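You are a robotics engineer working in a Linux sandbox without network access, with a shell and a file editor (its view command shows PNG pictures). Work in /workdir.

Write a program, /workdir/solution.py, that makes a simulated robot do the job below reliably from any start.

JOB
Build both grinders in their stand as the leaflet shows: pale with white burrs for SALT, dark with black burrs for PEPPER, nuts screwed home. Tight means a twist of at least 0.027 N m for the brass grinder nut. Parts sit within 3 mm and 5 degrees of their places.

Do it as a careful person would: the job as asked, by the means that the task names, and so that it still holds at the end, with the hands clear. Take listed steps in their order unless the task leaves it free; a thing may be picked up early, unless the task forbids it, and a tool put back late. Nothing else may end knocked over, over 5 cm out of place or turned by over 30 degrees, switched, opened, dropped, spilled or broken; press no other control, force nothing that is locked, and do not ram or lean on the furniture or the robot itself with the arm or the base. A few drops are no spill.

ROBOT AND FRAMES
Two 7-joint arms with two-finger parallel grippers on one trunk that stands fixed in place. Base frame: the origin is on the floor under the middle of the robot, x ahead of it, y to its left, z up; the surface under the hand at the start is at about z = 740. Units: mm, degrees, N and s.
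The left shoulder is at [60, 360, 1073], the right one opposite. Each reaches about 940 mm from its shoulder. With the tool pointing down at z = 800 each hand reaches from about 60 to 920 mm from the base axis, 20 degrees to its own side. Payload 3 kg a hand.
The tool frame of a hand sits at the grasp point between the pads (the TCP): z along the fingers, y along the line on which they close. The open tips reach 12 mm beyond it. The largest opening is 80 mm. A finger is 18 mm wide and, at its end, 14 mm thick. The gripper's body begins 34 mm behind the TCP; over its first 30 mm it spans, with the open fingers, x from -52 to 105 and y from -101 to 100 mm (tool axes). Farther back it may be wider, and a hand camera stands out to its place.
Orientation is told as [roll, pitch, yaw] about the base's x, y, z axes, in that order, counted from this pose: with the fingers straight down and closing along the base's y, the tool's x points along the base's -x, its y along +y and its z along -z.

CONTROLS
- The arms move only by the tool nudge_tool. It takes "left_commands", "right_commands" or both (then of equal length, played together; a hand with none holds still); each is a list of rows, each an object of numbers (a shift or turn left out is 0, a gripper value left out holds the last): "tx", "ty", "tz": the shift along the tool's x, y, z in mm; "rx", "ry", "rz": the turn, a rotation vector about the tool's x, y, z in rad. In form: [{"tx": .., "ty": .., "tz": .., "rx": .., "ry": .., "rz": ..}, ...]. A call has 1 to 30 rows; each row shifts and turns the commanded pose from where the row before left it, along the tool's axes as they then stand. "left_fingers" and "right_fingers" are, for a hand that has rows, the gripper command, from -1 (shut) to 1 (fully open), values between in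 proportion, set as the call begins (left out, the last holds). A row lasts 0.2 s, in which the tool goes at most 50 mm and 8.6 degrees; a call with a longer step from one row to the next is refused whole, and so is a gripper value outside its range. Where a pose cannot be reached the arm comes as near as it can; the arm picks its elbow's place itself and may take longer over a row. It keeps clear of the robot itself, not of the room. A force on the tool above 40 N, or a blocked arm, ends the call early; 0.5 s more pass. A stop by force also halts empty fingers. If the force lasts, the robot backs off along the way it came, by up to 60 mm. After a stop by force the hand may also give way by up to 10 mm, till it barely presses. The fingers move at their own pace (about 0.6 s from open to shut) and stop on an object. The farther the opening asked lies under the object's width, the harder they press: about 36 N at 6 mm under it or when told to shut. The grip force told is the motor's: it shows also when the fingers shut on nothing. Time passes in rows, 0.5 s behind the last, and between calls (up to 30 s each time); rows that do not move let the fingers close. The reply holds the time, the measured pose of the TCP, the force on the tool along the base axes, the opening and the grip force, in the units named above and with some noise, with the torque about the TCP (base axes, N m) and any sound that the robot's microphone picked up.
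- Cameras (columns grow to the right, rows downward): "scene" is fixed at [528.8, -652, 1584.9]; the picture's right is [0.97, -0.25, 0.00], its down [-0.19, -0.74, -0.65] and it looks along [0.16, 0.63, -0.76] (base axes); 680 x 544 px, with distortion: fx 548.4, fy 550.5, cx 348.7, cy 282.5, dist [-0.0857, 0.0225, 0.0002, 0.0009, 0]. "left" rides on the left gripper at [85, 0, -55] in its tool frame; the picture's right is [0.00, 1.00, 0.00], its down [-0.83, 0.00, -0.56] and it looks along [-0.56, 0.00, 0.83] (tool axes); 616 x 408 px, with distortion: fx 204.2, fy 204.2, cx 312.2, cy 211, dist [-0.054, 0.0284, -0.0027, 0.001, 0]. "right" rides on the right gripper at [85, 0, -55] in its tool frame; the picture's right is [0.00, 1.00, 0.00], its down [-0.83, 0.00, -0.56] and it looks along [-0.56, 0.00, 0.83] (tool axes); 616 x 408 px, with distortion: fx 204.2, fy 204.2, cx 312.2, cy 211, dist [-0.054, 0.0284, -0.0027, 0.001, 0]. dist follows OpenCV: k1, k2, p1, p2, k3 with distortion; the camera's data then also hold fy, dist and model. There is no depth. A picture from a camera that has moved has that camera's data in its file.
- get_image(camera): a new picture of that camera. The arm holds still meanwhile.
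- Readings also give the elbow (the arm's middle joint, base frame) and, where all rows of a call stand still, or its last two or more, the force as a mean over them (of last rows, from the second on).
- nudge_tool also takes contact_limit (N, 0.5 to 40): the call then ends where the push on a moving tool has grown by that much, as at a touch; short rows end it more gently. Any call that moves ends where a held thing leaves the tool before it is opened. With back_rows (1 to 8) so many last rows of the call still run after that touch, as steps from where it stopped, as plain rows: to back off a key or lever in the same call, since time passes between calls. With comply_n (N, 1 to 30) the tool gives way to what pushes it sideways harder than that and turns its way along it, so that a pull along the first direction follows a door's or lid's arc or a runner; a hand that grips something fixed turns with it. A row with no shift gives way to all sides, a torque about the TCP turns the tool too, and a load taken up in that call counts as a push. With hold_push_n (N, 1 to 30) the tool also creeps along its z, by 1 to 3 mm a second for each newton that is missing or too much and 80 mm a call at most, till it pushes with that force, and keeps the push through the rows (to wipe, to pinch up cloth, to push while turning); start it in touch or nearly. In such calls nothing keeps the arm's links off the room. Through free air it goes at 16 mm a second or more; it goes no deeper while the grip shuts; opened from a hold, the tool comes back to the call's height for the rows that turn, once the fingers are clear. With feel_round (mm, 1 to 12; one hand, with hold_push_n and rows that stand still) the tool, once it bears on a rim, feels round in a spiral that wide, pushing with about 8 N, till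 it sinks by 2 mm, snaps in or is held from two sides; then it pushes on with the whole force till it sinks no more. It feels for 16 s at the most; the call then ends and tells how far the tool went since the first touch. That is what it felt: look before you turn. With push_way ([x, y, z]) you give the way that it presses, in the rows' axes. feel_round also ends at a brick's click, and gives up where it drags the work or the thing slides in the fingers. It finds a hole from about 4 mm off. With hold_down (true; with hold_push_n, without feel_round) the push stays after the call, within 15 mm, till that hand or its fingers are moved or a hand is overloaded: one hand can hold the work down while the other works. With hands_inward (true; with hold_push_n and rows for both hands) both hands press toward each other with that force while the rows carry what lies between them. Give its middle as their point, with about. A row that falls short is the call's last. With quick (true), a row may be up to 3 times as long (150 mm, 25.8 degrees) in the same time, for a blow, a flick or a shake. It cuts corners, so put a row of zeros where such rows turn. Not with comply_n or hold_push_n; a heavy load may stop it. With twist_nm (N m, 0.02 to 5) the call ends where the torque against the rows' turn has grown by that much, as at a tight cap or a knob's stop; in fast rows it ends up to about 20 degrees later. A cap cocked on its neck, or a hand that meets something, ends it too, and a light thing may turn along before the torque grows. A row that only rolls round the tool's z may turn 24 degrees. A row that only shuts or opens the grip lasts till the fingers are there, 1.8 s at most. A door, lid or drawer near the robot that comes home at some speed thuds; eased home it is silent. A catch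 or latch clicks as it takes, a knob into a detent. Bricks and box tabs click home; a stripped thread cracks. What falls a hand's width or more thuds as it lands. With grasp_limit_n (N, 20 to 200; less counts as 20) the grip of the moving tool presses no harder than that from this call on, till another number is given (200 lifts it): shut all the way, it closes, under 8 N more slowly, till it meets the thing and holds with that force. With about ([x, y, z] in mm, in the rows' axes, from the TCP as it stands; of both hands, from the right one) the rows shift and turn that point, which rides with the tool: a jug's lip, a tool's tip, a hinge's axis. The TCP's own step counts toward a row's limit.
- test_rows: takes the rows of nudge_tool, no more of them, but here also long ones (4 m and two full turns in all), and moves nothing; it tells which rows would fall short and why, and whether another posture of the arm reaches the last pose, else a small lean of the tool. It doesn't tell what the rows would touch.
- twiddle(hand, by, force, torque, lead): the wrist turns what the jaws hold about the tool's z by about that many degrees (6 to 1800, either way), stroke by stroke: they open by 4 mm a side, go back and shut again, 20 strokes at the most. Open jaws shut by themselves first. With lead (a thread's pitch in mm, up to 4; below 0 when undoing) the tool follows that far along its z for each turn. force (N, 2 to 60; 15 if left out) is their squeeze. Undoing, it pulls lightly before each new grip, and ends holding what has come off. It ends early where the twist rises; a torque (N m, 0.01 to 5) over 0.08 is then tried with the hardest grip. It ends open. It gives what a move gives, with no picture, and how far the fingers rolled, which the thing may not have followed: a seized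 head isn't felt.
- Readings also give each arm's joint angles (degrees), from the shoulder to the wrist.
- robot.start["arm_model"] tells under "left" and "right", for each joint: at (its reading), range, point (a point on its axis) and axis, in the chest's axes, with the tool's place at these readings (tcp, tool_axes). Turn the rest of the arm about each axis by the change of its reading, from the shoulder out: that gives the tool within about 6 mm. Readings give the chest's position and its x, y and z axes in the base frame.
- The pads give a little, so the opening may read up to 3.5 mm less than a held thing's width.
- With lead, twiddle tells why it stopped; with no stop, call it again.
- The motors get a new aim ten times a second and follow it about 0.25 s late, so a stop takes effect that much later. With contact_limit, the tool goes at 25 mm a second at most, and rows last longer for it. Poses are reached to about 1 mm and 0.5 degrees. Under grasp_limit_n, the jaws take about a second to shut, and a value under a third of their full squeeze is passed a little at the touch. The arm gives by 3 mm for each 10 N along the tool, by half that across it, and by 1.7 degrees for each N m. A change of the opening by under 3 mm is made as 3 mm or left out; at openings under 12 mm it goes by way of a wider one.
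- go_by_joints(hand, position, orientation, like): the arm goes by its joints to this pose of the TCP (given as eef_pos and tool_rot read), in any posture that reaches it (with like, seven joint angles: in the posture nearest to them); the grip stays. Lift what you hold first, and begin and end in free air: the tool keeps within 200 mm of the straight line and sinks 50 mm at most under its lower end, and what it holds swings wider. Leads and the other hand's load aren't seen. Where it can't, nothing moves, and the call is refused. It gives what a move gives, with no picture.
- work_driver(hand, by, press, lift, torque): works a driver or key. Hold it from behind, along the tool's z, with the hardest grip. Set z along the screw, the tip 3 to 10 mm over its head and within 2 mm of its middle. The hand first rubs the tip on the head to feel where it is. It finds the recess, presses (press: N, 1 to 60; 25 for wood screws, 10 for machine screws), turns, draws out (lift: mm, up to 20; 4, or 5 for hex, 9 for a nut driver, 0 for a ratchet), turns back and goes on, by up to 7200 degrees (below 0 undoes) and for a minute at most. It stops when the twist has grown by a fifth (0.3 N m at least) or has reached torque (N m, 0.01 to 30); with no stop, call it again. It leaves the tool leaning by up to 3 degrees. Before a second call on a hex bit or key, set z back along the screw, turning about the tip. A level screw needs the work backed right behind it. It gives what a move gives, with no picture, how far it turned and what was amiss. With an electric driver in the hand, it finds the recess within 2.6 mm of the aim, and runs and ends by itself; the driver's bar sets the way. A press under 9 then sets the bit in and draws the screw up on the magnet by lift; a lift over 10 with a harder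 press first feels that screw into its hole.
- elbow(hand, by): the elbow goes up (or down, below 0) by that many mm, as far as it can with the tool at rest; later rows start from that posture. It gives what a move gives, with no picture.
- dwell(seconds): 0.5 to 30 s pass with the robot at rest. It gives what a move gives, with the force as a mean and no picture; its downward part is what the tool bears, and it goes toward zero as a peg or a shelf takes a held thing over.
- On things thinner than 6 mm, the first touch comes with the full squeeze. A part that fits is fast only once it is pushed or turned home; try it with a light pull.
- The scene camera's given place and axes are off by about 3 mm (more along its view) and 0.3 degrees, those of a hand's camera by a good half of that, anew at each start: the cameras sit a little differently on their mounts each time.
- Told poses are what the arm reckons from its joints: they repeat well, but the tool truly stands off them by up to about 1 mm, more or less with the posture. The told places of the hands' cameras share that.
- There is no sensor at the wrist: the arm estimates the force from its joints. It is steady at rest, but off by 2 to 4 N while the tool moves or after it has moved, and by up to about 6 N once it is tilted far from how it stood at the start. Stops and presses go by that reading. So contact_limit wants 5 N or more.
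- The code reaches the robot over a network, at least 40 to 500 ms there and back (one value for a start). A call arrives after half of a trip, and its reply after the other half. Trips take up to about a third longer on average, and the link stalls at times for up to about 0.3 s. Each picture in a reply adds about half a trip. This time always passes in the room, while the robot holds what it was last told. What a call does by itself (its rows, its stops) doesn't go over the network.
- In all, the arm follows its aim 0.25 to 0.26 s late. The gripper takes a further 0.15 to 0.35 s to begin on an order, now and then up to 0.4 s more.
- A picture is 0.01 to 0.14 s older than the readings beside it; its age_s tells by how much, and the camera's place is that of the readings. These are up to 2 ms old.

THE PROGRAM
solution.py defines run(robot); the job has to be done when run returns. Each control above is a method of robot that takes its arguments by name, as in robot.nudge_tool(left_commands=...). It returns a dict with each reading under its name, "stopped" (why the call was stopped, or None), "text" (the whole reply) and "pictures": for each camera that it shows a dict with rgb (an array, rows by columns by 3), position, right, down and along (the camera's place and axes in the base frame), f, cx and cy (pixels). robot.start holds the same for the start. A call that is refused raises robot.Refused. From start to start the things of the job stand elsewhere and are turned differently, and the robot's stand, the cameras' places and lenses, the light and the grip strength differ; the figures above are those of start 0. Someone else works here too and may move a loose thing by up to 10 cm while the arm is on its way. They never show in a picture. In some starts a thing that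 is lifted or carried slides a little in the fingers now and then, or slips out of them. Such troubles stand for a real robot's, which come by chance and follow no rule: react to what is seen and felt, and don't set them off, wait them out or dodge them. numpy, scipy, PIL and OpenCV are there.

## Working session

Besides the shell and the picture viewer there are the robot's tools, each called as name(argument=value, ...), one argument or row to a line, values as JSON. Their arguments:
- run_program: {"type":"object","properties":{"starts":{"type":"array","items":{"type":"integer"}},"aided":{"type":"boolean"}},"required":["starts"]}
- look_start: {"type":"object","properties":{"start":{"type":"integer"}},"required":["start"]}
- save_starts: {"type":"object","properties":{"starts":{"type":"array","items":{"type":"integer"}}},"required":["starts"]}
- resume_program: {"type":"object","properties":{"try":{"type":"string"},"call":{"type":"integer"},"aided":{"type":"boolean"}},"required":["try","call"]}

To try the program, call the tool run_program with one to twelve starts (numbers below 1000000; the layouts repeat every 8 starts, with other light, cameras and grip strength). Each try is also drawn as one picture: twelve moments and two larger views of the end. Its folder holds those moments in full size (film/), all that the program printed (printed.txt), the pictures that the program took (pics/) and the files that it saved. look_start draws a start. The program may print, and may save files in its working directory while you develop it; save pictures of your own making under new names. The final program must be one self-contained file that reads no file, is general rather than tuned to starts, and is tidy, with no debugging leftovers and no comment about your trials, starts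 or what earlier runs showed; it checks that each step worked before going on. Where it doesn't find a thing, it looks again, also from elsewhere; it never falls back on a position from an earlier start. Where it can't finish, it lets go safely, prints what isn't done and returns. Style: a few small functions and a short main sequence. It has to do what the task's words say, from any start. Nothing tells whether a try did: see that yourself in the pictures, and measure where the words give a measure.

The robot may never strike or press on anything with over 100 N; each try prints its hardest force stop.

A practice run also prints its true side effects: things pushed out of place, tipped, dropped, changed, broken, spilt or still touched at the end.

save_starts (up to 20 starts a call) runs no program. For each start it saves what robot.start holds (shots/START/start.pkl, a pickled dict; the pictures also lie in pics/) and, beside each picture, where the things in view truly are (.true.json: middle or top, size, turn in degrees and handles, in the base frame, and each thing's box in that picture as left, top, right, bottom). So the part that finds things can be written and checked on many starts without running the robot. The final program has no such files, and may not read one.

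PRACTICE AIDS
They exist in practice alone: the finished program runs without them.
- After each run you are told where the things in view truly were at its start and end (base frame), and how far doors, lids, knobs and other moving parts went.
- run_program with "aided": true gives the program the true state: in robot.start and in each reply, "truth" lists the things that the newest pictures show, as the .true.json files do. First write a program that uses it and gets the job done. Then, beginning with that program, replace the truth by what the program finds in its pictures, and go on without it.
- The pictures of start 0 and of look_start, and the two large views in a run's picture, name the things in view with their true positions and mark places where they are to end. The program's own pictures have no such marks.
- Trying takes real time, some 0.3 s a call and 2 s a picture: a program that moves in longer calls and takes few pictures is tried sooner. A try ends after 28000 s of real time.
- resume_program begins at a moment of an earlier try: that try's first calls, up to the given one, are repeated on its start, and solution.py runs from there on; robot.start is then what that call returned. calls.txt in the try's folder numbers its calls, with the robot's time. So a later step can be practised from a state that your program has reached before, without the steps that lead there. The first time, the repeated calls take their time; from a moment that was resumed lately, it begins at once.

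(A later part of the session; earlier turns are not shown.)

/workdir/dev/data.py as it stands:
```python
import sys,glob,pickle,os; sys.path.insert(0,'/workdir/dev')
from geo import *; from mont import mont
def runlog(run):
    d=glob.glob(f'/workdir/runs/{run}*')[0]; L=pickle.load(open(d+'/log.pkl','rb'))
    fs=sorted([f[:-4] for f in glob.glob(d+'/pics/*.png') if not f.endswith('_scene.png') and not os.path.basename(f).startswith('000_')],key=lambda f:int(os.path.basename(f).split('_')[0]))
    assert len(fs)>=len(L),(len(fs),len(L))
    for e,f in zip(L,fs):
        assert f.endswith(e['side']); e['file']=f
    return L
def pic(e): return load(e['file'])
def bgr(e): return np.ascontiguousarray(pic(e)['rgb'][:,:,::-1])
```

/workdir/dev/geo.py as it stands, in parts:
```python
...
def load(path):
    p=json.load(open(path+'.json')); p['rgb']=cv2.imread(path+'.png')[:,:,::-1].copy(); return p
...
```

```bash
cd /workdir; cat dev/motion.py; echo ------; cat dev/aided.py; echo ------; cat dev/probe.py
```

```text
import numpy as np, cv2, pickle, time
from scipy.spatial.transform import Rotation
np.set_printoptions(precision=1,suppress=True,linewidth=200)
TABLE, HIGH, OVER = 740.0, 945.0, 915.0
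class Trouble(Exception): pass
def frame(heading, lean):
    return Rotation.from_euler('ZY', [heading, -lean], degrees=True).as_matrix() * [1, -1, -1]
def shifted(pose, x=0, y=0, z=0, heading=0): return pose + [x, y, z, heading, 0]
def at_height(pose, z): return np.r_[pose[:2], z, pose[3:]]
class Arm:
    def __init__(self, robot, side):
        self.robot, self.side, self.reply = robot, side, robot.start
        self.sign = 1 if side == 'left' else -1
    def read(self, name): return np.array(self.reply[f'{self.side}_{name}'], float)
    def call(self, name, **a):
        self.reply = getattr(self.robot, name)(**a)
        ex=[l for l in self.reply['text'].split('\n') if not l.startswith(('t:','left_','right_','chest','left joints','right joints'))]
        if ex: print('      >>',ex)
        return self.reply['stopped']
    def nudge(self, rows, width=None, **options):
        if width is not None: options[self.side + '_fingers'] = width / 40 - 1
        return self.call('nudge_tool', **{self.side + '_commands': rows}, **options)
    def bearing(self, p): return np.degrees(np.arctan2(p[1] - 360 * self.sign, p[0] - 60))
    @property
    def axes(self): return Rotation.from_euler('xyz', self.read('tool_rot'), degrees=True).as_matrix() * [-1, 1, -1]
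    @property
    def pose(self):
        p, R = self.read('eef_pos'), self.axes
        low = self.bearing(p) + 135 * self.sign - 180
        heading = (np.degrees(np.arctan2(R[0, 1], -R[1, 1])) - low) % 360 + low
        return np.r_[p, heading, np.degrees(np.arctan2(R[2, 0], -R[2, 2]))]
    def rows(self, path, step=40, turn=7):
        last, R, rows = self.pose, self.axes, []
        for goal in path:
            d = goal - last
            n = int(max(np.linalg.norm(d[:3]) / step, np.linalg.norm(d[3:]) / turn)) + 1
            for k in range(1, n + 1):
                S = frame(*(last + d * k / n)[3:])
                v = np.r_[R.T @ d[:3] / n, Rotation.from_matrix(R.T @ S).as_rotvec()]
                rows.append(dict(zip(('tx', 'ty', 'tz', 'rx', 'ry', 'rz'), v.tolist()))); R = S
            last = goal
        return rows
    def reaches(self, path):
        r=self.robot.test_rows(**{self.side + '_commands': self.rows(path, 900, 60)})
        if 'short' in r['text']: print('      test_rows',r['text'][:200])
        return 'short' not in r['text']
    def move(self, goal, step=40, **options):
        rows = self.rows([goal], step)
        for k in range(0, len(rows), 30):
            if self.nudge(rows[k:k + 30], **options): return True
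        return False
    def settle(self, goal, tol=0.35):
        for k in range(4):
            self.nudge(self.rows([goal], 20) + [{}])
            e=self.pose-goal
            if np.linalg.norm(e[:2]) < tol: break
        print('      settle',k+1,e)
    def travel(self, goal, high=HIGH, **options):
        if self.pose[2] < high - 3: self.move(at_height(self.pose, high), 30)
        self.move(at_height(goal, max(high, goal[2])), 35, **options)
        if goal[2] < high: self.move(goal, 30)
    def lower(self, z, step=1.5, limit=6):
        d = z - self.pose[2]; n = int(abs(d) / step) + 1
        row = dict(zip(('tx', 'ty', 'tz'), (self.axes[2] * d / n).tolist()))
        for k in range(0, n, 30):
            if self.nudge([row] * min(30, n - k), contact_limit=limit): return True
        return False
    def grip(self, width, **o):
        self.nudge([{}], width, **o); self.nudge([{}])
        return float(self.read('grip_width'))
    def press(self, push, rows=None, **options):
        return self.nudge(rows or [{}] * 3, hold_push_n=push, push_way=(-self.axes[2]).tolist(), **options)
    def park(self): self.travel(np.array([580, 400 * self.sign, 1000, 0, 10.]))
    def show(self,tag): print('   ',tag,'t',self.reply['t'],self.pose,'F',self.read('contact_force'),'w',self.read('grip_width'),'j',self.read('joint angles').round())
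def box(x,y,z,st=9):
    ax=[np.linspace(a,b,int(abs(b-a)/st)+2) for a,b in (x,y,z)]
    P=np.stack(np.meshgrid(*ax,indexing='ij'),-1); m=np.ones(P.shape[:3],bool); m[1:-1,1:-1,1:-1]=False
    return P[m]
def hand(w):
    B=[box((-22,22),(-103,103),(-34,-65),12),box((-31,31),(-103,103),(-65,-103),20),box((-52,-28),(-17,17),(-37,-73)),box((78,110),(-15,15),(-43,-78)),box((30,80),(-6,6),(-60,-90)),
       box((-45,45),(-92,92),(-103,-175),25),box((-75,75),(-75,75),(-175,-260),30)]
    for g in (1,-1):
        B+= [box((-9,9),(g*w/2,g*(w/2+14)),(12,-8)),box((-11,11),(g*(w/2+6),g*(w/2+27)),(-8,-34))]
    return np.vstack(B)
def clearance(P,obs):
    d=np.hypot(P[:,None,0]-obs[:,0],P[:,None,1]-obs[:,1])-obs[:,2]; v=P[:,None,2]-obs[:,3]
    return np.maximum(d,v).min()
def slab(c,yaw,L,W,top):
    a=np.radians(yaw);u=np.array([np.cos(a),np.sin(a)]);v=np.array([-u[1],u[0]])
    return [[*(np.array(c[:2])+i*u+j*v),10,top] for i in np.linspace(-L/2+8,L/2-8,L//14) for j in np.linspace(-W/2+8,W/2-8,W//14)]
def stretch(arm,pose):
    """distance from the shoulder to the wrist"""
    R=frame(*pose[3:]); d=pose[:3]-210*R[:,2]-[60,360*arm.sign,1073]
    a=d@R[:,2]; return np.hypot(a,np.sqrt(d@d-a*a)-88)
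------
LOG=[]
#      radius height tip  width base  seat  entry leans best
KIND={'foot':(27,22,9.5,54,740,754,762,range(0,31,5),10),'shaft':(12,143,104,6,747,759,770,range(0,46,5),25),'ring':(17,18,3.5,34,740,858,902,range(0,41,5),20),
 'spring':(7,22,4.5,14,740,856,902,range(0,41,5),20),'body':(27,90,70,50,740,770,776,[45],45),'crown':(26,39,9,52,740,853,902,range(0,41,5),15),'nut':(10,17,3.5,20,740,897.5,902,range(0,41,5),15)}
NAMES={'foot':['grinder foot']*2,'shaft':['white burr shaft','black burr shaft'],'ring':['white burr ring','black burr ring'],'spring':['grinder spring']*2,'body':['pale grinder body','dark grinder body'],'crown':['pale grinder crown','dark grinder crown'],'nut':['brass grinder nut']*2}
def gz(kind,lean): return KIND[kind][2]+12*np.cos(np.radians(lean))+9*abs(np.sin(np.radians(lean)))
def look(arm,tag,**meta):
    r=arm.robot.get_image(camera=arm.side)
    LOG.append(dict(tag=tag,side=arm.side,truth=r['truth'],pose=arm.pose,axes=arm.axes,width=float(arm.read('grip_width')),t=arm.reply['t'],**meta))
    pickle.dump(LOG,open('log.pkl','wb'))
    return r['truth']
def nearest(truth,name,xy,lim=1e9):
    c=[(np.linalg.norm(np.array(t['centre'][:2])-xy[:2]),k) for k,t in enumerate(truth) if t['name']==name]
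    return truth[min(c)[1]] if c and min(c)[0]<lim else None
def tinfo(t): return t and (t['centre'],'yaw',t['yaw'],'tilt',t['tilt'],t['foot_top_z'])
class Job:
    def __init__(s,robot):
        s.arms=[Arm(robot,'left'),Arm(robot,'right')]; s.active=None; s.parts={}; s.top=[0,0]; s.shaft=[0,0]
    def use(s,arm):
        if s.active not in (None,arm): s.active.park()
        s.active=arm; arm.nudge([{}]); return arm
    def survey(s):
        seen=[]
        for a in s.arms: s.use(a); a.park()
        for a in s.arms:
            s.use(a)
            for x,y,l in ((620,330,15),(820,330,30),(800,70,30),(620,70,15)):
                a.travel(np.array([x,y*a.sign,950,a.bearing([x,y*a.sign]),l])); seen+=look(a,'survey')
        s.stand=nearest(seen,'grinder stand',np.zeros(2)); s.block=nearest(seen,'shaft block',np.zeros(2)); s.setstand(seen)
        for k in KIND:
            for i in (0,1): s.parts[k,i]=np.array(nearest(seen,NAMES[k][i],np.array([750,1000-2000*i]))['centre'][:2])
    def setstand(s,truth):
        t=nearest(truth,'grinder stand',np.zeros(2))
        if t:
            if np.linalg.norm(np.subtract(t['centre'],s.stand['centre']))>1.5: print('  !! STAND MOVED',tinfo(t))
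            s.stand=t; a=np.radians(t['yaw']); s.pk=[np.array(t['centre'][:2])+g*48*np.array([np.cos(a),np.sin(a)]) for g in (-1,1)]
    def update(s,truth):
        moved=False; s.setstand(truth)
        for (k,i),xy in s.parts.items():
            t=nearest(truth,NAMES[k][i],xy,115)
            if t and np.linalg.norm(t['centre'][:2]-xy)>3 and t['foot_top_z'][0]<750 and not(NAMES[k][0]==NAMES[k][1] and (k,1-i) in s.parts and np.linalg.norm(t['centre'][:2]-s.parts[k,1-i])<3):
                print('  !! MOVED',k,i,xy,tinfo(t)); s.parts[k,i]=np.array(t['centre'][:2]); moved=True
        return moved
    def obstacles(s,skip,pockets):
        o=slab(s.block['centre'],s.block['yaw'],130,52,758)+[[x,y,20,740+x-955] for x in range(975,1100,25) for y in range(-280,240,25)]
        o+=[[*xy,KIND[k][0] if k!='shaft' else 5,KIND[k][4]+KIND[k][1]] for (k,i),xy in s.parts.items() if (k,i)!=skip]
        if len(pockets)==2: o+=slab(s.stand['centre'],s.stand['yaw'],210,88,762)
        for j in pockets: o+=[[*s.pk[j],27,s.top[j]],[*s.pk[j],8,s.shaft[j]]]
        return np.array(o)
    def plan(s,kind,i):
        r,h,tip,w,base,seat,entry,leans,best=KIND[kind]; xy=s.parts[kind,i]
        arm=s.arms[i] if kind in('foot','nut') else s.arms[0 if xy[1]>s.stand['centre'][1] else 1]
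        s.use(arm); H=hand(w+16); o1=s.obstacles((kind,i),(0,1)); o2=s.obstacles((kind,i),(1-i,))
        def options(p,lean,o,high,sweep=0):
            c=[]; o=o[np.hypot(*(o[:,:2]-p[:2]).T)<260]
            for d in range(-20,200,10):
                pose=np.r_[p,arm.bearing(p)+arm.sign*d,lean]; P=H@frame(*pose[3:]).T+p
                if P[:,2].min()<742 or max(stretch(arm,q) for q in (pose,at_height(pose,high),shifted(pose,z=35,heading=sweep*arm.sign)))>708: continue
                c.append((min(clearance(P,o),15)-abs(d)*.02,pose))
            return sorted(c,key=lambda a:-a[0])[:3]
        C=[]
        for lean in leans:
            g=gz(kind,lean); high=max(HIGH,OVER+g)
            for a,p in options(np.r_[xy,base+g],lean,o1,high):
                for b,q in options(np.r_[s.pk[i],seat+g],lean,o2,high,100*(kind=='crown')): C.append((min(a,b)+.1*(a+b)-abs(lean-best)*.08,p,q,high,a,b))
        C.sort(key=lambda a:-a[0])
        for sc,p,q,high,a,b in C[:40]:
            if arm.reaches([at_height(p,high),p,at_height(p,high),at_height(q,high),q]):
                print(f' plan {kind} {i} {arm.side} clear {a:.0f} {b:.0f}',p,q); return arm,p,q,high
        raise Trouble('no plan')
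    def pick(s,kind,i):
        r,h,tip,w,base,seat,entry,leans,best=KIND[kind]; m=dict(kind=kind,i=i)
        for attempt in range(4):
            arm,p,q,high=s.plan(kind,i)
            arm.travel(at_height(p,HIGH),width=min(80,w+16))
            if s.update(look(arm,'hover',**m)): continue
            arm.move(shifted(p,z=h-tip+8),25); T=look(arm,'low',**m)
            if s.update(T): arm.move(at_height(arm.pose,HIGH)); continue
            arm.settle(shifted(p,z=h-tip+4),.6)
            if arm.lower(p[2],4,7): arm.show('!! BLOCKED')
            wd=arm.grip(0); arm.show('gripped'); T=look(arm,'gripped',**m); s.inhand(arm,T,kind,i)
            if abs(wd-w)>4: arm.grip(min(80,w+16)); arm.move(at_height(arm.pose,HIGH)); print('  !! MISSED'); continue
            arm.move(shifted(arm.pose,z=20),5); arm.move(at_height(arm.pose,high),25); s.inhand(arm,look(arm,'lifted',**m),kind,i)
            del s.parts[kind,i]; return arm,q,high
        raise Trouble('pick')
    def inhand(s,arm,T,kind,i):
        t=nearest(T,NAMES[kind][i],arm.pose); p=arm.pose
        if t is None: print('    inhand: not seen'); return None
        d=np.array(t['centre'])-p[:3]; a=np.radians(p[3])
        print(f"    inhand fwd {d[0]*np.cos(a)+d[1]*np.sin(a):.1f} side {-d[0]*np.sin(a)+d[1]*np.cos(a):.1f} bottom {t['foot_top_z'][0]-p[2]+gz(kind,p[4]):.1f} tilt {t['tilt']} w {arm.read('grip_width')}"+(' !! SLIP' if t['tilt']>1 or abs(t['foot_top_z'][0]-p[2]+gz(kind,p[4]))>2.5 else ''))
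        return t
    def target(s,T,kind,i):
        s.setstand(T)
        if kind=='foot': return s.pk[i]
        f=nearest(T,'grinder foot',s.pk[i],10); f=np.array(f['centre'][:2]) if f else s.pk[i]
        if kind in('shaft','body'): return f
        t=nearest(T,'%s grinder crown'%('pale','dark')[i] if kind=='nut' else NAMES['shaft'][i],s.pk[i],15)
        if t is None: return f
        return f+(np.array(t['centre'][:2])-f)*(1.2 if kind=='nut' else 1.8)
    def place(s,kind,i,arm,q,high):
        r,h,tip,w,base,seat,entry,leans,best=KIND[kind]; m=dict(kind=kind,i=i); g=gz(kind,q[4]); a=np.radians(q[3])
        back=np.array([np.cos(a),np.sin(a)])*-55
        arm.travel(at_height(shifted(q,*back),high),high); T=look(arm,'target',**m); t=s.inhand(arm,T,kind,i); xy=s.target(T,kind,i)
        if t is None or t['foot_top_z'][0]<800: raise Trouble('dropped')
        off=np.array(t['centre'][:2])-arm.pose[:2]; dz=t['foot_top_z'][0]-arm.pose[2]+g
        if abs(dz)>2: g-=dz
        q=np.r_[xy-off,seat+g,q[3:]]
        arm.move(at_height(q,high)); arm.move(at_height(q,entry+g+6),20); s.inhand(arm,look(arm,'entry',**m),kind,i); arm.settle(at_height(q,entry+g+3))
        if kind in('ring','spring'):
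            arm.lower(entry+g-8,1.5); arm.lower(q[2],4); arm.show('down')
        elif kind=='crown':
            arm.lower(885+g); arm.show('shoulder')
            if arm.pose[2]>892+g: arm.press(8,feel_round=4); arm.show('felt')
            for k in range(3):
                if arm.pose[2]<886.5+g: break
                arm.lower(880+g,1,6); p=arm.pose; arm.show('preload')
                arm.press(5,arm.rows([shifted(p,heading=100*arm.sign)],turn=4)); arm.show('turned'); arm.move(at_height(q,arm.pose[2]))
            arm.lower(q[2]-3,2); arm.show('down')
        else:
            arm.lower(q[2]-4,1.2); arm.show('down')
            if arm.pose[2]>q[2]+2.5:
                look(arm,'stuck',**m); arm.press(8,feel_round=4); arm.show('felt'); arm.lower(q[2]-4,1.2); arm.show('down')
        print('    height error %.1f'%(arm.pose[2]-q[2])+' !! HIGH'*bool(arm.pose[2]-q[2]>2.5))
        look(arm,'seated',**m); arm.grip(min(80,w+14))
        if kind=='nut': s.screw(arm,i)
        arm.move(at_height(arm.pose,HIGH),20); T=look(arm,'check',**m); print('    result',tinfo(nearest(T,NAMES[kind][i],s.pk[i])),'pocket',s.pk[i])
        if kind=='shaft': s.shaft[i]=902
        s.top[i]={'foot':776,'shaft':785,'ring':788,'spring':788,'body':860,'crown':892,'nut':910}[kind]
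    def screw(s,arm,i):
        xy=arm.pose[:2]; other=s.arms[1-i]; m=dict(kind='nut',i=i)
        def st(tag):
            T=look(arm,tag,**m); arm.show(tag); print('       nut',tinfo(nearest(T,NAMES['nut'][i],xy)),'crown',tinfo(nearest(T,NAMES['crown'][i],xy)))
        b=arm.bearing(xy)
        for lean in range(0,20,2):
            p=np.r_[xy,897.5+18,b+180*arm.sign,-lean]
            if stretch(arm,p)<712: break
        arm.move(at_height(arm.pose,HIGH),20); arm.move(at_height(p,HIGH)); arm.settle(at_height(p,935)); arm.lower(p[2],3); st('turn0')
        for k in range(2):
            arm.call('twiddle',hand=arm.side,by=1620,lead=.55,torque=.06); st('turn')
        p[2]=911.5; arm.move(p); arm.settle(p)
        u=s.pk[1-i]-s.pk[i]; u=np.degrees(np.arctan2(u[1],u[0])); hd=min(b,u+90) if i==0 else max(b,u-90)
        R=frame(hd+180,-84); hp=np.r_[xy,872]-8*R[:,2]; pre=hp-90*R[:,2]
        P=lambda x:np.r_[x,hd+180*other.sign,-84]
        other.nudge([{}],78)
        print('   rows ok',other.reaches([P(pre+[0,0,60]),P(pre),P(hp)]))
        other.call('go_by_joints',hand=other.side,position=(pre+[0,0,60]).tolist(),orientation=Rotation.from_matrix(R*[-1,1,-1]).as_euler('xyz',degrees=True).tolist(),like=[95,90,-75,80,-40,40,95] if other.sign>0 else [95,90,-75,80,-40,40,95])
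        other.show('pre'); other.move(P(pre)); other.settle(P(hp-35*R[:,2]),.6); look(other,'side',**m); arm.robot.get_image(camera='scene')
        other.move(P(hp),6,contact_limit=7); other.show('at'); other.grip(0,grasp_limit_n=20); other.show('holds'); arm.robot.get_image(camera='scene')
        for k in range(12):
            stop=arm.call('twiddle',hand=arm.side,by=50,lead=.8,torque=.06); st('tight')
            if stop: break
            arm.move(p)
        other.grip(78,grasp_limit_n=200); other.move(P(pre),15); other.move(P(pre+[0,0,60]))
        pk=np.array([580, 400 * other.sign, 1000])
        other.call('go_by_joints',hand=other.side,position=pk.tolist(),orientation=Rotation.from_matrix(frame(0,10)*[-1,1,-1]).as_euler('xyz',degrees=True).tolist(),like=[0,0,0,125,0,45,-180]); other.show('back')
        arm.nudge([{}])
def run(robot):
    j=Job(robot); j.survey()
    for kind in KIND:
        for i in ((1,0) if kind=='body' else (0,1)):
            j.place(kind,i,*j.pick(kind,i))
    j.active.park()
------
def run(robot):
    arms=[Arm(robot,'left'),Arm(robot,'right')]
    arms[1].park(); a=arms[0]; a.nudge([{}]); xy=np.array([816,2.]); b=a.bearing(xy)
    def ok(path): return 'short' not in robot.test_rows(left_commands=a.rows(path,900,30))['text']
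    for lean,mid in ((15,0),(25,0),(35,0),(-10,180),(-15,180),(-20,180)):
        p=np.r_[xy,915,b+mid,lean]; a.travel(p); 
        print(lean,a.read('joint angles').round(),a.pose-p,'%.0f'%stretch(a,p),[(d,round(stretch(a,shifted(p,heading=d)))) for d in (-80,-70,-60,-50,-40,-30,30,40,50,60,70,80) if ok([shifted(p,heading=d)])])
        if lean==25:
            for d in (-40,50):
                a.move(shifted(p,heading=d)); print('   at',d,a.pose-p,a.read('joint angles').round()); a.move(p)
    p=np.r_[760,20,915,a.bearing([760,20])+180,0]; a.travel(p); a.settle(p)
    for row in ({'rz':.41,'tz':.05},{'rz':.41}):
        try: t=a.reply['t']; a.nudge([row]*5); print(row,a.reply['t']-t,a.pose-p,a.read('joint angles').round()); a.nudge([{'rz':-.41}]*10); print(a.pose-p,a.read('joint angles').round()); a.nudge([{'rz':.41}]*5)
        except robot.Refused as e: print(row,str(e)[:200])
```

```bash
cd /workdir; cat dev/ds.py; echo -----; cat dev/sv.py; echo -----; cat dev/surv.py; echo ----; cat dev/mont.py; ls runs; ls runs/018 runs/018/film start0/pics; cat shots/0/pics/*scene*.true.json | head -c 3500
```

```text
import sys; sys.path.insert(0,'/workdir/dev')
from data import *
from see import *
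import functools
np.set_printoptions(precision=2,suppress=True,linewidth=200)
NAMES={'foot':['grinder foot']*2,'shaft':['white burr shaft','black burr shaft'],'ring':['white burr ring','black burr ring'],'spring':['grinder spring']*2,'body':['pale grinder body','dark grinder body'],'crown':['pale grinder crown','dark grinder crown'],'nut':['brass grinder nut']*2}
RUNS=['018']+['019_start%d'%k for k in range(1,7)]
MOUNT={'left':np.array([84.4,.5,-55.5]),'right':np.array([84.8,.15,-55.0])}
def mk(e,off):
    p=pic(e); return View(p,np.array(p['position'])-e['axes']@MOUNT[e['side']],e['axes'],e['width'],off)
@functools.cache
def dataset(run):
    L=runlog(run); f=f'/tmp/cal2_{run}.pkl'
    if os.path.exists(f): off=pickle.load(open(f,'rb'))
    else:
        off={s:np.median([camera_offset(mk(e,np.zeros(3))) for e in L if e['tag']=='survey' and e['side']==s][:3],0) for s in MOUNT}; pickle.dump(off,open(f,'wb'))
    for e in L: e['off']=off[e['side']]; e['run']=run
    return L
def view(e): return mk(e,e['off'])
def true_base(e,kind=None,i=None,near=None):
    kind=kind or e['kind']; i=e['i'] if i is None else i; near=e['pose'][:2] if near is None else near
    c=[t for t in e['truth'] if t['name']==NAMES[kind][i]]
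    if not c: return None
    t=min(c,key=lambda t:np.linalg.norm(t['centre'][:2]-near))
    return np.r_[t['centre'][:2],t['foot_top_z'][0]]
def overlay(v,P,c=None,half=(90,110),s=2):
    P=P[v.shows(P)]; uv=v.project(P)
    if c is None: c=np.int32(uv.mean(0)) if len(uv) else np.array([312,260])
    im=cv2.warpAffine(gam(v.picture['rgb'],.7),np.float32([[s,0,s*(half[0]-c[0])],[0,s,s*(half[1]-c[1])]]),(2*s*half[0],2*s*half[1]),flags=cv2.INTER_CUBIC)
    for q in (uv-c+half)*s: cv2.circle(im,tuple(np.int32(q.round())),0,(0,255,0),-1)
    return im
XY=np.eye(6)[:2]; XYZ=np.eye(6)[:3]
SURV=['021_start%d'%k for k in range(16,28)]
-----
import sys; sys.path.insert(0,'/workdir/dev')
from data import *
from see import *
def startview(n,side,off=np.zeros(3)):
    s=pickle.load(open(f'/workdir/shots/{n}/start.pkl','rb'))
    R=Rotation.from_euler('xyz',s[side+'_tool_rot'],degrees=True).as_matrix()*[-1,1,-1]
    return View(s['pictures'][side],np.array(s[side+'_eef_pos']),R,s[side+'_grip_width'],off)
if __name__=='__main__':
    ims=[]
    ys=np.arange(30,75,.2); zs=np.arange(18,-30,-.2)
    for n in range(0,36,3):
      for side in ('left','right'):
        v=startview(n,side)
        row=[]
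        for g in (-1,1):
            X=np.stack(np.broadcast_arrays(9.,(g*ys[::g])[None,:],zs[:,None]),-1)@v.axes.T+v.tcp
            uv=v.project(X).astype(np.float32)
            row.append(gam(cv2.remap(v.picture['rgb'],uv,None,cv2.INTER_CUBIC),.7))
        im=np.hstack(row)
        for y in (40,50,60): 
            for x in (len(ys)+(y-30)*5,len(ys)-1-(y-30)*5): im[::4,x]=(0,255,0)
        for z in (10,0,-10): im[(18-z)*5,::4]=(0,255,0)
        ims.append(im)
        print(n,side,((v.eye-v.tcp)@v.axes).round(2),v.opening,round(v.picture['f'],1))
    mont(ims,4,'/tmp/a.png')
-----
LOG=[]
def look(arm,tag,**meta):
    r=arm.robot.get_image(camera=arm.side)
    LOG.append(dict(tag=tag,side=arm.side,truth=r['truth'],pose=arm.pose,axes=arm.axes,width=float(arm.read('grip_width')),t=arm.reply['t'],**meta))
    pickle.dump(LOG,open('log.pkl','wb'))
def run(robot):
    arms=[Arm(robot,'left'),Arm(robot,'right')]
    arms[1].park()
    for a in arms:
        a.nudge([{}])
        for x,y in ((610,110),(725,110),(830,110),(840,340),(725,340),(610,340)):
            a.travel(np.array([x,y*a.sign,950,0,22.])); look(a,'survey')
        a.park()
    print(a.reply['t'])
----
import cv2,numpy as np,sys
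def mont(ims,cols,out='/workdir/pics/m.png',labels=None):
    h=max(i.shape[0] for i in ims);w=max(i.shape[1] for i in ims)
    rows=(len(ims)+cols-1)//cols
    M=np.zeros((rows*h,cols*w,3),np.uint8)
    for k,i in enumerate(ims):
        if i.ndim==2: i=cv2.cvtColor(i,cv2.COLOR_GRAY2BGR)
        i=np.ascontiguousarray(i)
        if labels: cv2.putText(i,str(labels[k]),(3,14),0,0.45,(0,255,255),1)
        M[k//cols*h:k//cols*h+i.shape[0],k%cols*w:k%cols*w+i.shape[1]]=i
    cv2.imwrite(out,M)
if __name__=='__main__':
    import os
    cols=int(sys.argv[1]); out=sys.argv[2]
    mont([cv2.imread(f) for f in sys.argv[3:]],cols,out,[os.path.basename(f) for f in sys.argv[3:]])
002_start3
003_start0
004_start0
005_start0
006_start0
007_start0
008_start0
009_start0
010_start0
011_start0
012_start0
013_start0
014_start0
015_start0
016_start0
017_start0
018_start0
019_start1
019_start2
019_start3
019_start4
019_start5
019_start6
021_start16
021_start17
021_start18
021_start19
021_start20
021_start21
021_start22
021_start23
021_start24
021_start25
021_start26
021_start27
022_start4
start0/pics:
000_left.json
000_left.png
000_right.json
000_right.png
000_scene.json
000_scene.png
{"time_s": 0.0, "things": [{"name": "grinder stand", "centre": [774.0, -31.0, 751.0], "size": [210.0, 88.0, 22.0], "yaw": -74.0, "tilt": 0, "foot_top_z": [740.0, 762.0], "box": [350, 253, 449, 351]}, {"name": "grinder foot", "centre": [640.0, 118.0, 751.0], "size": [54.0, 54.0, 22.0], "yaw": -84.0, "tilt": 0, "foot_top_z": [740.0, 762.0], "box": [319, 247, 327, 268]}, {"name": "white burr shaft", "centre": [861.0, -310.0, 818.0], "size": [24.0, 24.0, 143.0], "yaw": -86.0, "tilt": 0, "foot_top_z": [747.0, 890.0], "box": [491, 373, 518, 422]}, {"name": "white burr ring", "centre": [654.0, 252.0, 749.0], "size":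 [34.0, 34.0, 18.0], "yaw": -58.0, "tilt": 0, "foot_top_z": [740.0, 758.0], "box": [307, 206, 315, 222]}, {"name": "grinder spring", "centre": [829.0, 127.0, 751.0], "size": [14.0, 14.0, 22.0], "yaw": -107.0, "tilt": 0, "foot_top_z": [740.0, 762.0], "box": [396, 232, 403, 244]}, {"name": "pale grinder body", "centre": [895.0, 302.0, 785.0], "size": [54.0, 54.0, 90.0], "yaw": -94.0, "tilt": 0, "foot_top_z": [740.0, 830.0], "box": [392, 148, 418, 193]}, {"name": "pale grinder crown", "centre": [784.0, 278.0, 759.0], "size": [52.0, 52.0, 39.0], "yaw": -73.0, "tilt": 0, "foot_top_z": [740.0, 779.0], "box": [350, 182, 373, 203]}, {"name": "grinder foot", "centre": [646.0, -42.0, 751.0], "size": [54.0, 54.0, 22.0], "yaw": -58.0, "tilt": 0, "foot_top_z": [740.0, 762.0], "box": [320, 305, 349, 332]}, {"name": "black burr shaft", "centre": [856.0, -240.0, 818.0], "size": [24.0, 24.0, 143.0], "yaw": -86.0, "tilt": 0, "foot_top_z": [747.0, 890.0], "box": [472, 336, 496, 387]}, {"name": "black burr ring", "centre": [632.0, -233.0, 749.0], "size": [34.0, 34.0, 18.0], "yaw": -67.0, "tilt": 0, "foot_top_z": [740.0, 758.0], "box": [342, 398, 363, 420]}, {"name": "grinder spring", "centre": [809.0, -176.0, 751.0], "size": [14.0, 14.0, 22.0], "yaw": -97.0, "tilt": 0, "foot_top_z": [740.0, 762.0], "box": [435, 351, 445, 364]}, {"name": "dark grinder body", "centre": [813.0, 193.0, 785.0], "size": [54.0, 54.0, 90.0], "yaw": -80.0, "tilt": 0, "foot_top_z": [740.0, 830.0], "box": [371, 184, 397, 231]}, {"name": "dark grinder crown", "centre": [707.0, -288.0, 759.0], "size": [52.0, 52.0, 39.0], "yaw": -72.0, "tilt": 0, "foot_top_z": [740.0, 779.0], "box": [389, 408, 423, 442]}, {"name": "brass grinder nut", "centre": [886.0, 370.0, 748.0], "size": [20.0, 20.0, 17.0], "yaw": -130.0, "tilt": 0,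 "foot_top_z": [740.0, 757.0], "box": [387, 161, 396, 170]}, {"name": "brass grinder nut", "centre": [752.0, -381.0, 748.0], "size": [20.0, 20.0, 17.0], "yaw": -68.0, "tilt": 0, "foot_top_z": [740.0, 757.0], "box": [444, 467, 458, 482]}, {"name": "shaft block", "centre": [858.0, -275.0, 749.0], "size": [130.0, 52.0, 18.0], "yaw": -86.0, "tilt": 0, "foot_top_z": [740.0, 758.0], "box": [457, 363, 522, 441]}]}ls: cannot access 'runs/018': No such file or directory
ls: cannot access 'runs/018/film': No such file or directory
```

View /workdir/start0/pics/000_scene.png

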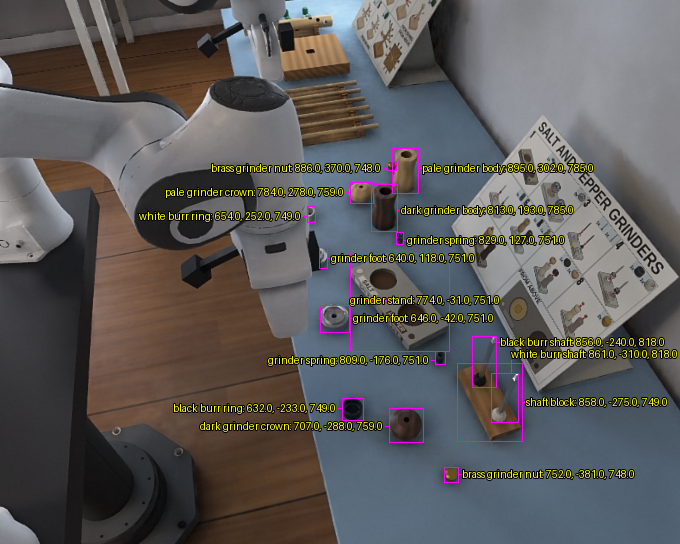

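```bash
cd /workdir; ls runs/018_start0 runs/018_start0/film; grep -v "settle" runs/018_start0/printed.txt | cut -c1-220 | tail -120; cat dev/data.py
```

```text
runs/018_start0:
calls.txt
film
film.png
log.pkl
pics
printed.txt
solution.py

runs/018_start0/film:
00_0s.png
01_38s.png
02_76s.png
03_134s.png
04_187s.png
05_259s.png
06_356s.png
07_495s.png
08_717s.png
09_915s.png
10_1003s.png
11_1126s.png
    turned t 468.6 [788.5 -76.4 882.4 -58.8  20.2] F [-3.   0.7  5.5] w 50.5 j [ 22.  56.   5.  61. -28.  64. -84.]
    down t 473.4 [788.8 -78.7 875.1  41.1  20.1] F [-3.1  1.1  3.6] w 50.5 j [  -8.   54.   36.   82.  -34.   35. -185.]
    height error -1.3
    result ([788.0, -79.0, 872.0], 'yaw', -37.0, 'tilt', 0, [853.0, 892.0]) pocket [786.2 -78.1]
 plan nut 0 left clear 15 15 [886.  370.  757.4   0.7  15. ] [759.8  14.1 914.9 -26.3  15. ]
    gripped t 493.0 [885.6 370.3 757.2   0.6  14.9] F [ 1.5 -1.4  0.5] w 19.0 j [ -10.   74.   16.   52.  -21.   41. -172.]
    inhand fwd 0.4 side -0.3 bottom 0.2 tilt 0 w 19.0
    inhand fwd 0.1 side -0.7 bottom 0.5 tilt 0 w 19.0
    inhand fwd 0.2 side -0.7 bottom -0.1 tilt 0 w 19.0
    inhand fwd 0.2 side -0.2 bottom -0.2 tilt 1 w 19.0
      >> ["stopped in row 9 (left hand): the force on the tool changed by as much as was asked; the commanded pose now lies on the row's line, as far along as the tool got"]
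    down t 505.4 [756.9  16.7 914.4 -26.   15.1] F [ 1.  -0.2 -0.1] w 19.0 j [   6.   47.   26.   81.  -27.   43. -166.]
    height error -0.5
    turn0 t 520.1 [755.9  17.1 915.5 153.5  -0.1] F [ 1.4 -0.8  1.3] w 34.2 j [26. 53. -0. 60.  0. 67. -0.]
       nut ([758.0, 16.0, 906.0], 'yaw', -156.0, 'tilt', 0, [897.0, 914.0]) crown ([758.0, 17.0, 872.0], 'yaw', -93.0, 'tilt', 0, [853.0, 892.0])
      >> ['fingers rolled: 920.0', 'strokes: 6']
    turn t 581.1 [755.7  17.8 914.5 -46.4   0.3] F [-0.5 -0.2 -1.7] w 31.3 j [   8.   57.   32.   60.  -29.   70. -189.]
       nut ([758.0, 16.0, 904.0], 'yaw', 5.0, 'tilt', 0, [895.0, 913.0]) crown ([758.0, 16.0, 872.0], 'yaw', 157.0, 'tilt', 0, [853.0, 892.0])
      >> ['fingers rolled: 900.0', 'strokes: 6']
    turn t 649.5 [753.4  16.8 914.5 -46.7   0.4] F [-0.5  1.2 -2.1] w 31.3 j [   8.   56.   32.   62.  -30.   68. -188.]
       nut ([758.0, 16.0, 902.0], 'yaw', -172.0, 'tilt', 0, [894.0, 911.0]) crown ([758.0, 16.0, 872.0], 'yaw', 75.0, 'tilt', 0, [853.0, 892.0])
      test_rows right hand would fall short: row 4, 5, 6 (row 4: the arm would meet the other arm; short by 101.0 mm and 48.0 degrees; another posture of the arm reaches the last pose)
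   rows ok False
    pre t 666.8 [ 668.7   60.4  941.6 -206.3  -83.8] F [-1.6 -1.2 -3. ] w 77.5 j [ 99.  81. -74.  96. -24.  32. 113.]
    at t 672.3 [ 748.1   20.5  872.9 -206.5  -83.7] F [-2.2  0.2 -1.7] w 77.5 j [ 84.  90. -72.  83. -22.  30. 116.]
    holds t 675.5 [ 748.1   20.7  872.8 -206.5  -83.7] F [-1.8  0.1 -1.8] w 50.0 j [ 84.  90. -72.  83. -22.  30. 116.]
      >> ['fingers rolled: 50.0', 'strokes: 1']
    tight t 682.3 [755.5  17.4 912.  103.7  -0.2] F [ 0.2 -0.9 -1.5] w 31.1 j [ 20.  54.  10.  60.  -9.  67. -47.]
       nut ([758.0, 15.0, 902.0], 'yaw', 139.0, 'tilt', 0, [894.0, 911.0]) crown ([758.0, 15.0, 873.0], 'yaw', 75.0, 'tilt', 0, [853.0, 892.0])
      >> ['fingers rolled: 50.0', 'strokes: 1']
    tight t 691.2 [756.   16.9 910.9 103.7  -0. ] F [-0.2  0.4 -2.2] w 31.3 j [ 20.  54.  10.  60.  -9.  67. -46.]
       nut ([758.0, 15.0, 902.0], 'yaw', 89.0, 'tilt', 0, [893.0, 911.0]) crown ([758.0, 15.0, 873.0], 'yaw', 75.0, 'tilt', 0, [853.0, 892.0])
      >> ['fingers rolled: 50.0', 'strokes: 1']
    tight t 699.9 [756.7  16.4 911.  103.8   0.3] F [-1.2 -0.3 -0.8] w 31.1 j [ 20.  54.  10.  59.  -9.  68. -46.]
       nut ([758.0, 15.0, 902.0], 'yaw', 40.0, 'tilt', 0, [893.0, 910.0]) crown ([758.0, 15.0, 873.0], 'yaw', 75.0, 'tilt', 0, [853.0, 892.0])
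      >> ['fingers rolled: 50.0', 'strokes: 1']
    tight t 708.7 [755.8  17.1 912.1 103.9   0. ] F [-0.4  1.2 -1.4] w 31.1 j [ 20.  54.  11.  60.  -9.  67. -46.]
       nut ([758.0, 15.0, 902.0], 'yaw', -9.0, 'tilt', 0, [893.0, 910.0]) crown ([758.0, 15.0, 873.0], 'yaw', 75.0, 'tilt', 0, [853.0, 892.0])
      >> ['fingers rolled: 50.0', 'strokes: 1']
    tight t 717.4 [756.   16.6 911.5 103.7  -0.1] F [-0.2 -0.1  0.8] w 31.3 j [ 20.  54.  11.  60. -10.  67. -46.]
       nut ([758.0, 15.0, 902.0], 'yaw', -59.0, 'tilt', 0, [893.0, 910.0]) crown ([758.0, 15.0, 873.0], 'yaw', 75.0, 'tilt', 0, [853.0, 892.0])
      >> ['fingers rolled: 50.0', 'strokes: 1']
    tight t 726.3 [755.9  17.  911.5 104.    0.1] F [ 0.   0.1 -1.7] w 31.1 j [ 20.  54.  11.  60. -10.  67. -46.]
       nut ([758.0, 15.0, 902.0], 'yaw', -108.0, 'tilt', 0, [893.0, 910.0]) crown ([758.0, 15.0, 873.0], 'yaw', 75.0, 'tilt', 0, [853.0, 892.0])
      >> ['fingers rolled: 50.0', 'strokes: 1']
    tight t 735.3 [756.3  16.9 911.4 103.8  -0.1] F [-0.6  0.8 -0.5] w 31.3 j [ 20.  54.  11.  60. -10.  67. -46.]
       nut ([758.0, 15.0, 901.0], 'yaw', -157.0, 'tilt', 0, [893.0, 910.0]) crown ([758.0, 15.0, 873.0], 'yaw', 75.0, 'tilt', 0, [853.0, 892.0])
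      >> ['fingers rolled: 50.0', 'strokes: 1']
    tight t 744.5 [756.4  17.  910.7 103.6   0. ] F [ 0.5 -0.6 -2.1] w 31.3 j [ 20.  54.  11.  60. -10.  67. -46.]
       nut ([758.0, 15.0, 901.0], 'yaw', 153.0, 'tilt', 0, [893.0, 910.0]) crown ([758.0, 15.0, 873.0], 'yaw', 75.0, 'tilt', 0, [853.0, 892.0])
      >> ['fingers rolled: 50.0', 'strokes: 1']
    tight t 753.5 [756.   16.6 910.9 103.8   0.1] F [-0.5  1.2 -0.8] w 30.9 j [ 20.  54.  12.  60. -10.  67. -46.]
       nut ([758.0, 15.0, 901.0], 'yaw', 103.0, 'tilt', 0, [893.0, 910.0]) crown ([758.0, 15.0, 873.0], 'yaw', 75.0, 'tilt', 0, [853.0, 892.0])
      >> ['fingers rolled: 50.0', 'strokes: 1']
    tight t 762.2 [755.8  16.5 912.6 104.   -0. ] F [-0.9  0.7 -0.5] w 31.3 j [ 20.  54.  12.  60. -10.  67. -46.]
       nut ([758.0, 15.0, 901.0], 'yaw', 54.0, 'tilt', 0, [893.0, 910.0]) crown ([758.0, 15.0, 872.0], 'yaw', 75.0, 'tilt', 0, [853.0, 892.0])
      >> ['fingers rolled: 50.0', 'strokes: 1']
    tight t 771.8 [757.   17.1 911.6 103.3  -0.1] F [ 0.1 -1.3 -2.5] w 31.3 j [ 19.  54.  12.  60. -10.  67. -46.]
       nut ([758.0, 15.0, 901.0], 'yaw', 4.0, 'tilt', 0, [892.0, 910.0]) crown ([758.0, 15.0, 873.0], 'yaw', 75.0, 'tilt', 0, [853.0, 892.0])
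      >> ['fingers rolled: 2.0', 'strokes: 2', 'stopped: the twist at the wrist rose to the torque asked for']
    tight t 786.6 [755.8  16.9 911.6 145.5   0.2] F [-1.  -0.9 -2.1] w 31.1 j [23. 54.  5. 60. -5. 67. -6.]
       nut ([758.0, 15.0, 901.0], 'yaw', 6.0, 'tilt', 0, [892.0, 910.0]) crown ([758.0, 15.0, 873.0], 'yaw', 75.0, 'tilt', 0, [853.0, 892.0])
    back t 799.6 [ 579.4 -400.2  999.7   -0.    10.1] F [-2.4  0.9 -0.4] w 78.0 j [   3.   -4.   -8.  137.    0.   36. -185.]
    result ([758.0, 15.0, 901.0], 'yaw', 6.0, 'tilt', 0, [892.0, 910.0]) pocket [759.8  14.1]
 plan nut 1 right clear 15 15 [ 752.  -381.   757.4   -1.7   15. ] [786.2 -78.1 914.9  21.2  15. ]
    gripped t 817.1 [ 751.4 -381.1  756.5   -1.7   14.9] F [-1.7  0.4  0.7] w 18.9 j [   2.   48.   -4.  102.    8.   16. -185.]
    inhand fwd 0.6 side 0.1 bottom 0.9 tilt 0 w 18.9
    inhand fwd 1.0 side 0.5 bottom 0.9 tilt 0 w 18.9
    inhand fwd -0.3 side -0.3 bottom 0.4 tilt 1 w 18.9
    inhand fwd 0.6 side -0.2 bottom 0.2 tilt 0 w 18.9
    down t 830.8 [788.3 -78.8 913.9  21.4  15.3] F [-2.7 -0.4  5. ] w 18.9 j [  20.   44.    1.   81.   -1.   40. -180.]
    height error -1.0
    turn0 t 845.0 [ 788.   -79.1  915.3 -159.1   -0.1] F [-0.7 -0.2  1. ] w 33.8 j [ 35.  58. -26.  57.  24.  70.  -9.]
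       nut ([788.0, -79.0, 906.0], 'yaw', -45.0, 'tilt', 0, [897.0, 914.0]) crown ([788.0, -79.0, 872.0], 'yaw', -38.0, 'tilt', 0, [853.0, 892.0])
      >> ['fingers rolled: 1010.0', 'strokes: 7']
    turn t 914.9 [ 789.   -78.1  913.5 -269.3   -0.8] F [-2.2  0.3  0. ] w 31.1 j [ 29.  57. -14.  54.  12.  71. 106.]
       nut ([789.0, -78.0, 904.0], 'yaw', 25.0, 'tilt', 0, [895.0, 912.0]) crown ([788.0, -78.0, 872.0], 'yaw', -137.0, 'tilt', 0, [853.0, 892.0])
      >> ['fingers rolled: 900.0', 'strokes: 6']
    turn t 981.3 [ 788.7  -77.1  912.9 -269.9   -0.5] F [-0.6  1.1  0.8] w 31.3 j [ 28.  57. -12.  55.  11.  70. 107.]
       nut ([788.0, -77.0, 902.0], 'yaw', -155.0, 'tilt', 1, [894.0, 911.0]) crown ([788.0, -78.0, 872.0], 'yaw', 28.0, 'tilt', 0, [853.0, 892.0])
      test_rows left hand would fall short: row 4, 5, 6 (row 4: the arm would meet the other arm; short by 104.0 mm and 43.0 degrees; another posture of the arm reaches the last pose)
   rows ok False
    pre t 995.5 [ 697.5 -114.5  942.8  201.3  -84. ] F [ 1.4  1.1 -3. ] w 78.2 j [ 92.  82. -72.  83. -24.  34. 111.]
    at t 1000.1 [779.8 -82.3 872.4 201.2 -84. ] F [ 2.   1.  -2.3] w 78.2 j [ 75.  92. -71.  64. -23.  34. 113.]
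    holds t 1003.2 [780.  -82.  872.5 201.2 -84. ] F [ 1.8  0.9 -2.3] w 50.8 j [ 75.  92. -71.  64. -23.  34. 113.]
      >> ['fingers rolled: 50.0', 'strokes: 1']
    tight t 1009.8 [ 788.1  -79.   912.2 -209.1    0.2] F [-1.1  1.4 -1.3] w 31.1 j [22. 55. -3. 57.  2. 68. 49.]
       nut ([788.0, -79.0, 902.0], 'yaw', 156.0, 'tilt', 0, [894.0, 911.0]) crown ([788.0, -79.0, 872.0], 'yaw', 28.0, 'tilt', 0, [853.0, 892.0])
      >> ['fingers rolled: 50.0', 'strokes: 1']
    tight t 1018.8 [ 787.5  -79.1  910.9 -208.8    0.2] F [-2.1  2.2  0. ] w 31.1 j [23. 55. -3. 58.  2. 68. 49.]
       nut ([788.0, -79.0, 902.0], 'yaw', 106.0, 'tilt', 0, [893.0, 911.0]) crown ([788.0, -79.0, 872.0], 'yaw', 28.0, 'tilt', 0, [853.0, 892.0])
      >> ['fingers rolled: 50.0', 'strokes: 1']
    tight t 1027.5 [ 788.8  -79.   911.6 -208.8   -0. ] F [-1.1  1.6  0.4] w 31.3 j [23. 55. -3. 57.  2. 68. 49.]
       nut ([788.0, -79.0, 902.0], 'yaw', 56.0, 'tilt', 0, [893.0, 910.0]) crown ([788.0, -79.0, 872.0], 'yaw', 28.0, 'tilt', 0, [853.0, 892.0])
      >> ['fingers rolled: 50.0', 'strokes: 1']
    tight t 1036.2 [ 787.8  -79.   911.3 -208.7   -0.2] F [-0.8  2.3 -0.1] w 31.1 j [23. 54. -3. 58.  2. 67. 49.]
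       nut ([788.0, -79.0, 902.0], 'yaw', 6.0, 'tilt', 0, [893.0, 910.0]) crown ([788.0, -79.0, 872.0], 'yaw', 28.0, 'tilt', 0, [853.0, 892.0])
      >> ['fingers rolled: 50.0', 'strokes: 1']
    tight t 1045.0 [ 787.5  -78.4  911.8 -209.2   -0.3] F [-2.   1.5  0. ] w 31.3 j [23. 55. -3. 58.  2. 68. 50.]
       nut ([789.0, -79.0, 902.0], 'yaw', -45.0, 'tilt', 0, [893.0, 910.0]) crown ([789.0, -79.0, 872.0], 'yaw', 28.0, 'tilt', 0, [853.0, 892.0])
      >> ['fingers rolled: 50.0', 'strokes: 1']
    tight t 1054.0 [ 788.6  -79.   911.2 -208.6    0.2] F [-1.8  1.7 -0.1] w 31.1 j [22. 55. -2. 57.  2. 68. 49.]
       nut ([789.0, -79.0, 902.0], 'yaw', -95.0, 'tilt', 0, [893.0, 910.0]) crown ([789.0, -79.0, 872.0], 'yaw', 28.0, 'tilt', 0, [853.0, 892.0])
      >> ['fingers rolled: 50.0', 'strokes: 1']
    tight t 1062.9 [ 788.   -78.7  911.3 -208.8    0.3] F [-1.5  1.4  1.1] w 31.3 j [22. 55. -2. 57.  2. 68. 49.]
       nut ([789.0, -79.0, 901.0], 'yaw', -146.0, 'tilt', 0, [893.0, 910.0]) crown ([789.0, -79.0, 872.0], 'yaw', 28.0, 'tilt', 0, [853.0, 892.0])
      >> ['fingers rolled: 50.0', 'strokes: 1']
    tight t 1071.6 [ 787.8  -78.7  911.3 -208.9   -0.1] F [-0.7  0.5  0.7] w 31.3 j [23. 55. -3. 58.  2. 68. 49.]
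       nut ([789.0, -79.0, 901.0], 'yaw', 163.0, 'tilt', 0, [893.0, 910.0]) crown ([789.0, -79.0, 872.0], 'yaw', 28.0, 'tilt', 0, [853.0, 892.0])
      >> ['fingers rolled: 50.0', 'strokes: 1']
    tight t 1080.6 [ 787.7  -78.7  911.2 -209.2   -0.1] F [-0.6  0.2  0.8] w 31.1 j [23. 55. -3. 58.  2. 68. 49.]
       nut ([789.0, -79.0, 901.0], 'yaw', 113.0, 'tilt', 0, [893.0, 910.0]) crown ([789.0, -79.0, 872.0], 'yaw', 28.0, 'tilt', 0, [853.0, 892.0])
      >> ['fingers rolled: 50.0', 'strokes: 1']
    tight t 1089.3 [ 788.2  -79.   911.2 -208.5   -0.1] F [-1.3  0.9 -0.6] w 31.5 j [22. 55. -3. 58.  2. 67. 49.]
       nut ([789.0, -79.0, 901.0], 'yaw', 63.0, 'tilt', 0, [893.0, 910.0]) crown ([789.0, -79.0, 872.0], 'yaw', 28.0, 'tilt', 0, [853.0, 892.0])
      >> ['fingers rolled: 32.0', 'strokes: 2', 'stopped: the twist at the wrist rose to the torque asked for']
    tight t 1105.9 [ 787.8  -79.   911.1 -174.5   -0.1] F [-0.1  0.  -0.1] w 30.3 j [20. 55.  3. 58. -2. 68. 17.]
       nut ([789.0, -79.0, 901.0], 'yaw', 22.0, 'tilt', 0, [892.0, 910.0]) crown ([789.0, -79.0, 872.0], 'yaw', 28.0, 'tilt', 0, [853.0, 892.0])
    back t 1118.5 [ 580.2  399.6 1000.3    0.2   10. ] F [ 0.  -0.5 -3.2] w 77.9 j [   5.   -3.  -10.  137.    0.   36. -184.]
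    result ([789.0, -79.0, 901.0], 'yaw', 22.0, 'tilt', 0, [892.0, 910.0]) pocket [786.2 -78.1]
import sys,glob,pickle,os; sys.path.insert(0,'/workdir/dev')
from geo import *; from mont import mont
def runlog(run):
    d=glob.glob(f'/workdir/runs/{run}*')[0]; L=pickle.load(open(d+'/log.pkl','rb'))
    fs=sorted([f[:-4] for f in glob.glob(d+'/pics/*.png') if not f.endswith('_scene.png') and not os.path.basename(f).startswith('000_')],key=lambda f:int(os.path.basename(f).split('_')[0]))
    assert len(fs)>=len(L),(len(fs),len(L))
    for e,f in zip(L,fs):
        assert f.endswith(e['side']); e['file']=f
    return L
def pic(e): return load(e['file'])
def bgr(e): return np.ascontiguousarray(pic(e)['rgb'][:,:,::-1])
```

```bash
cd /workdir; python - <<'E'
import json,glob
for n in range(8):
    T=json.load(open(glob.glob(f'shots/{n}/pics/*scene*.true.json')[0]))['things']
    print(n,' | '.join(f"{t['name'].replace('grinder ','').replace('burr ','')} {t['centre'][0]:.0f},{t['centre'][1]:.0f}"+(f" yaw {t['yaw']:.0f}" if 'stand' in t['name'] or 'block' in t['name'] else '') for t in T))
E
```

```text
0 stand 774,-31 yaw -74 | foot 640,118 | white shaft 861,-310 | white ring 654,252 | spring 829,127 | pale body 895,302 | pale crown 784,278 | foot 646,-42 | black shaft 856,-240 | black ring 632,-233 | spring 809,-176 | dark body 813,193 | dark crown 707,-288 | brass nut 886,370 | brass nut 752,-381 | shaft block 858,-275 yaw -86
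1 stand 758,-1 yaw -119 | foot 665,177 | white shaft 856,-281 | white ring 681,270 | spring 813,178 | pale body 902,324 | pale crown 746,245 | foot 626,-187 | black shaft 861,-211 | black ring 693,-197 | spring 775,-186 | dark body 880,205 | dark crown 725,-281 | brass nut 634,282 | brass nut 675,-379 | drying rack arm 761,528
2 stand 770,-1 yaw -118 | foot 627,104 | white shaft 852,-321 | white ring 672,284 | spring 806,140 | pale body 916,318 | pale crown 747,248 | foot 641,-180 | black shaft 860,-251 | black ring 715,-317 | spring 774,-176 | dark body 882,238 | dark crown 751,-239 | brass nut 684,372 | brass nut 627,-342 | shaft block 856,-286 yaw -96
3 stand 751,-5 yaw -72 | foot 624,141 | white shaft 899,-243 | white ring 716,292 | spring 682,160 | pale body 941,270 | pale crown 844,216 | foot 628,-90 | black shaft 903,-173 | black ring 696,-254 | spring 719,-210 | dark body 892,137 | dark crown 801,-259 | brass nut 686,368 | brass nut 737,-390
4 stand 796,-43 yaw -113 | foot 697,143 | white shaft 864,-289 | white ring 633,185 | spring 670,89 | pale body 945,264 | pale crown 748,289 | foot 655,-128 | black shaft 866,-219 | black ring 643,-224 | spring 684,-191 | dark body 855,250 | dark crown 743,-258 | brass nut 791,399 | brass nut 640,-279
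5 stand 751,-7 yaw -69 | foot 638,165 | white shaft 882,-197 | white ring 620,236 | spring 793,160 | pale body 861,341 | pale crown 763,289 | foot 624,-183 | black shaft 887,-127 | black ring 800,-182 | spring 718,-186 | dark body 859,238 | dark crown 762,-290 | brass nut 725,222 | brass nut 799,-387 | shaft block 885,-162 yaw -94
6 stand 800,-47 yaw -96 | foot 682,97 | white shaft 898,-236 | white ring 621,222 | spring 776,208 | pale body 887,310 | pale crown 694,192 | foot 651,-44 | black shaft 899,-166 | black ring 600,-201 | spring 730,-221 | dark body 837,167 | dark crown 684,-278 | brass nut 643,359 | brass nut 787,-398 | shaft block 899,-201 yaw -91
7 stand 790,-44 yaw -77 | foot 630,120 | white shaft 889,-323 | white ring 690,238 | spring 818,222 | pale body 854,316 | pale crown 772,286 | foot 641,-142 | black shaft 867,-257 | black ring 684,-215 | spring 800,-206 | dark body 890,216 | dark crown 778,-263 | brass nut 660,312 | brass nut 625,-257 | shaft block 878,-290 yaw -72
```

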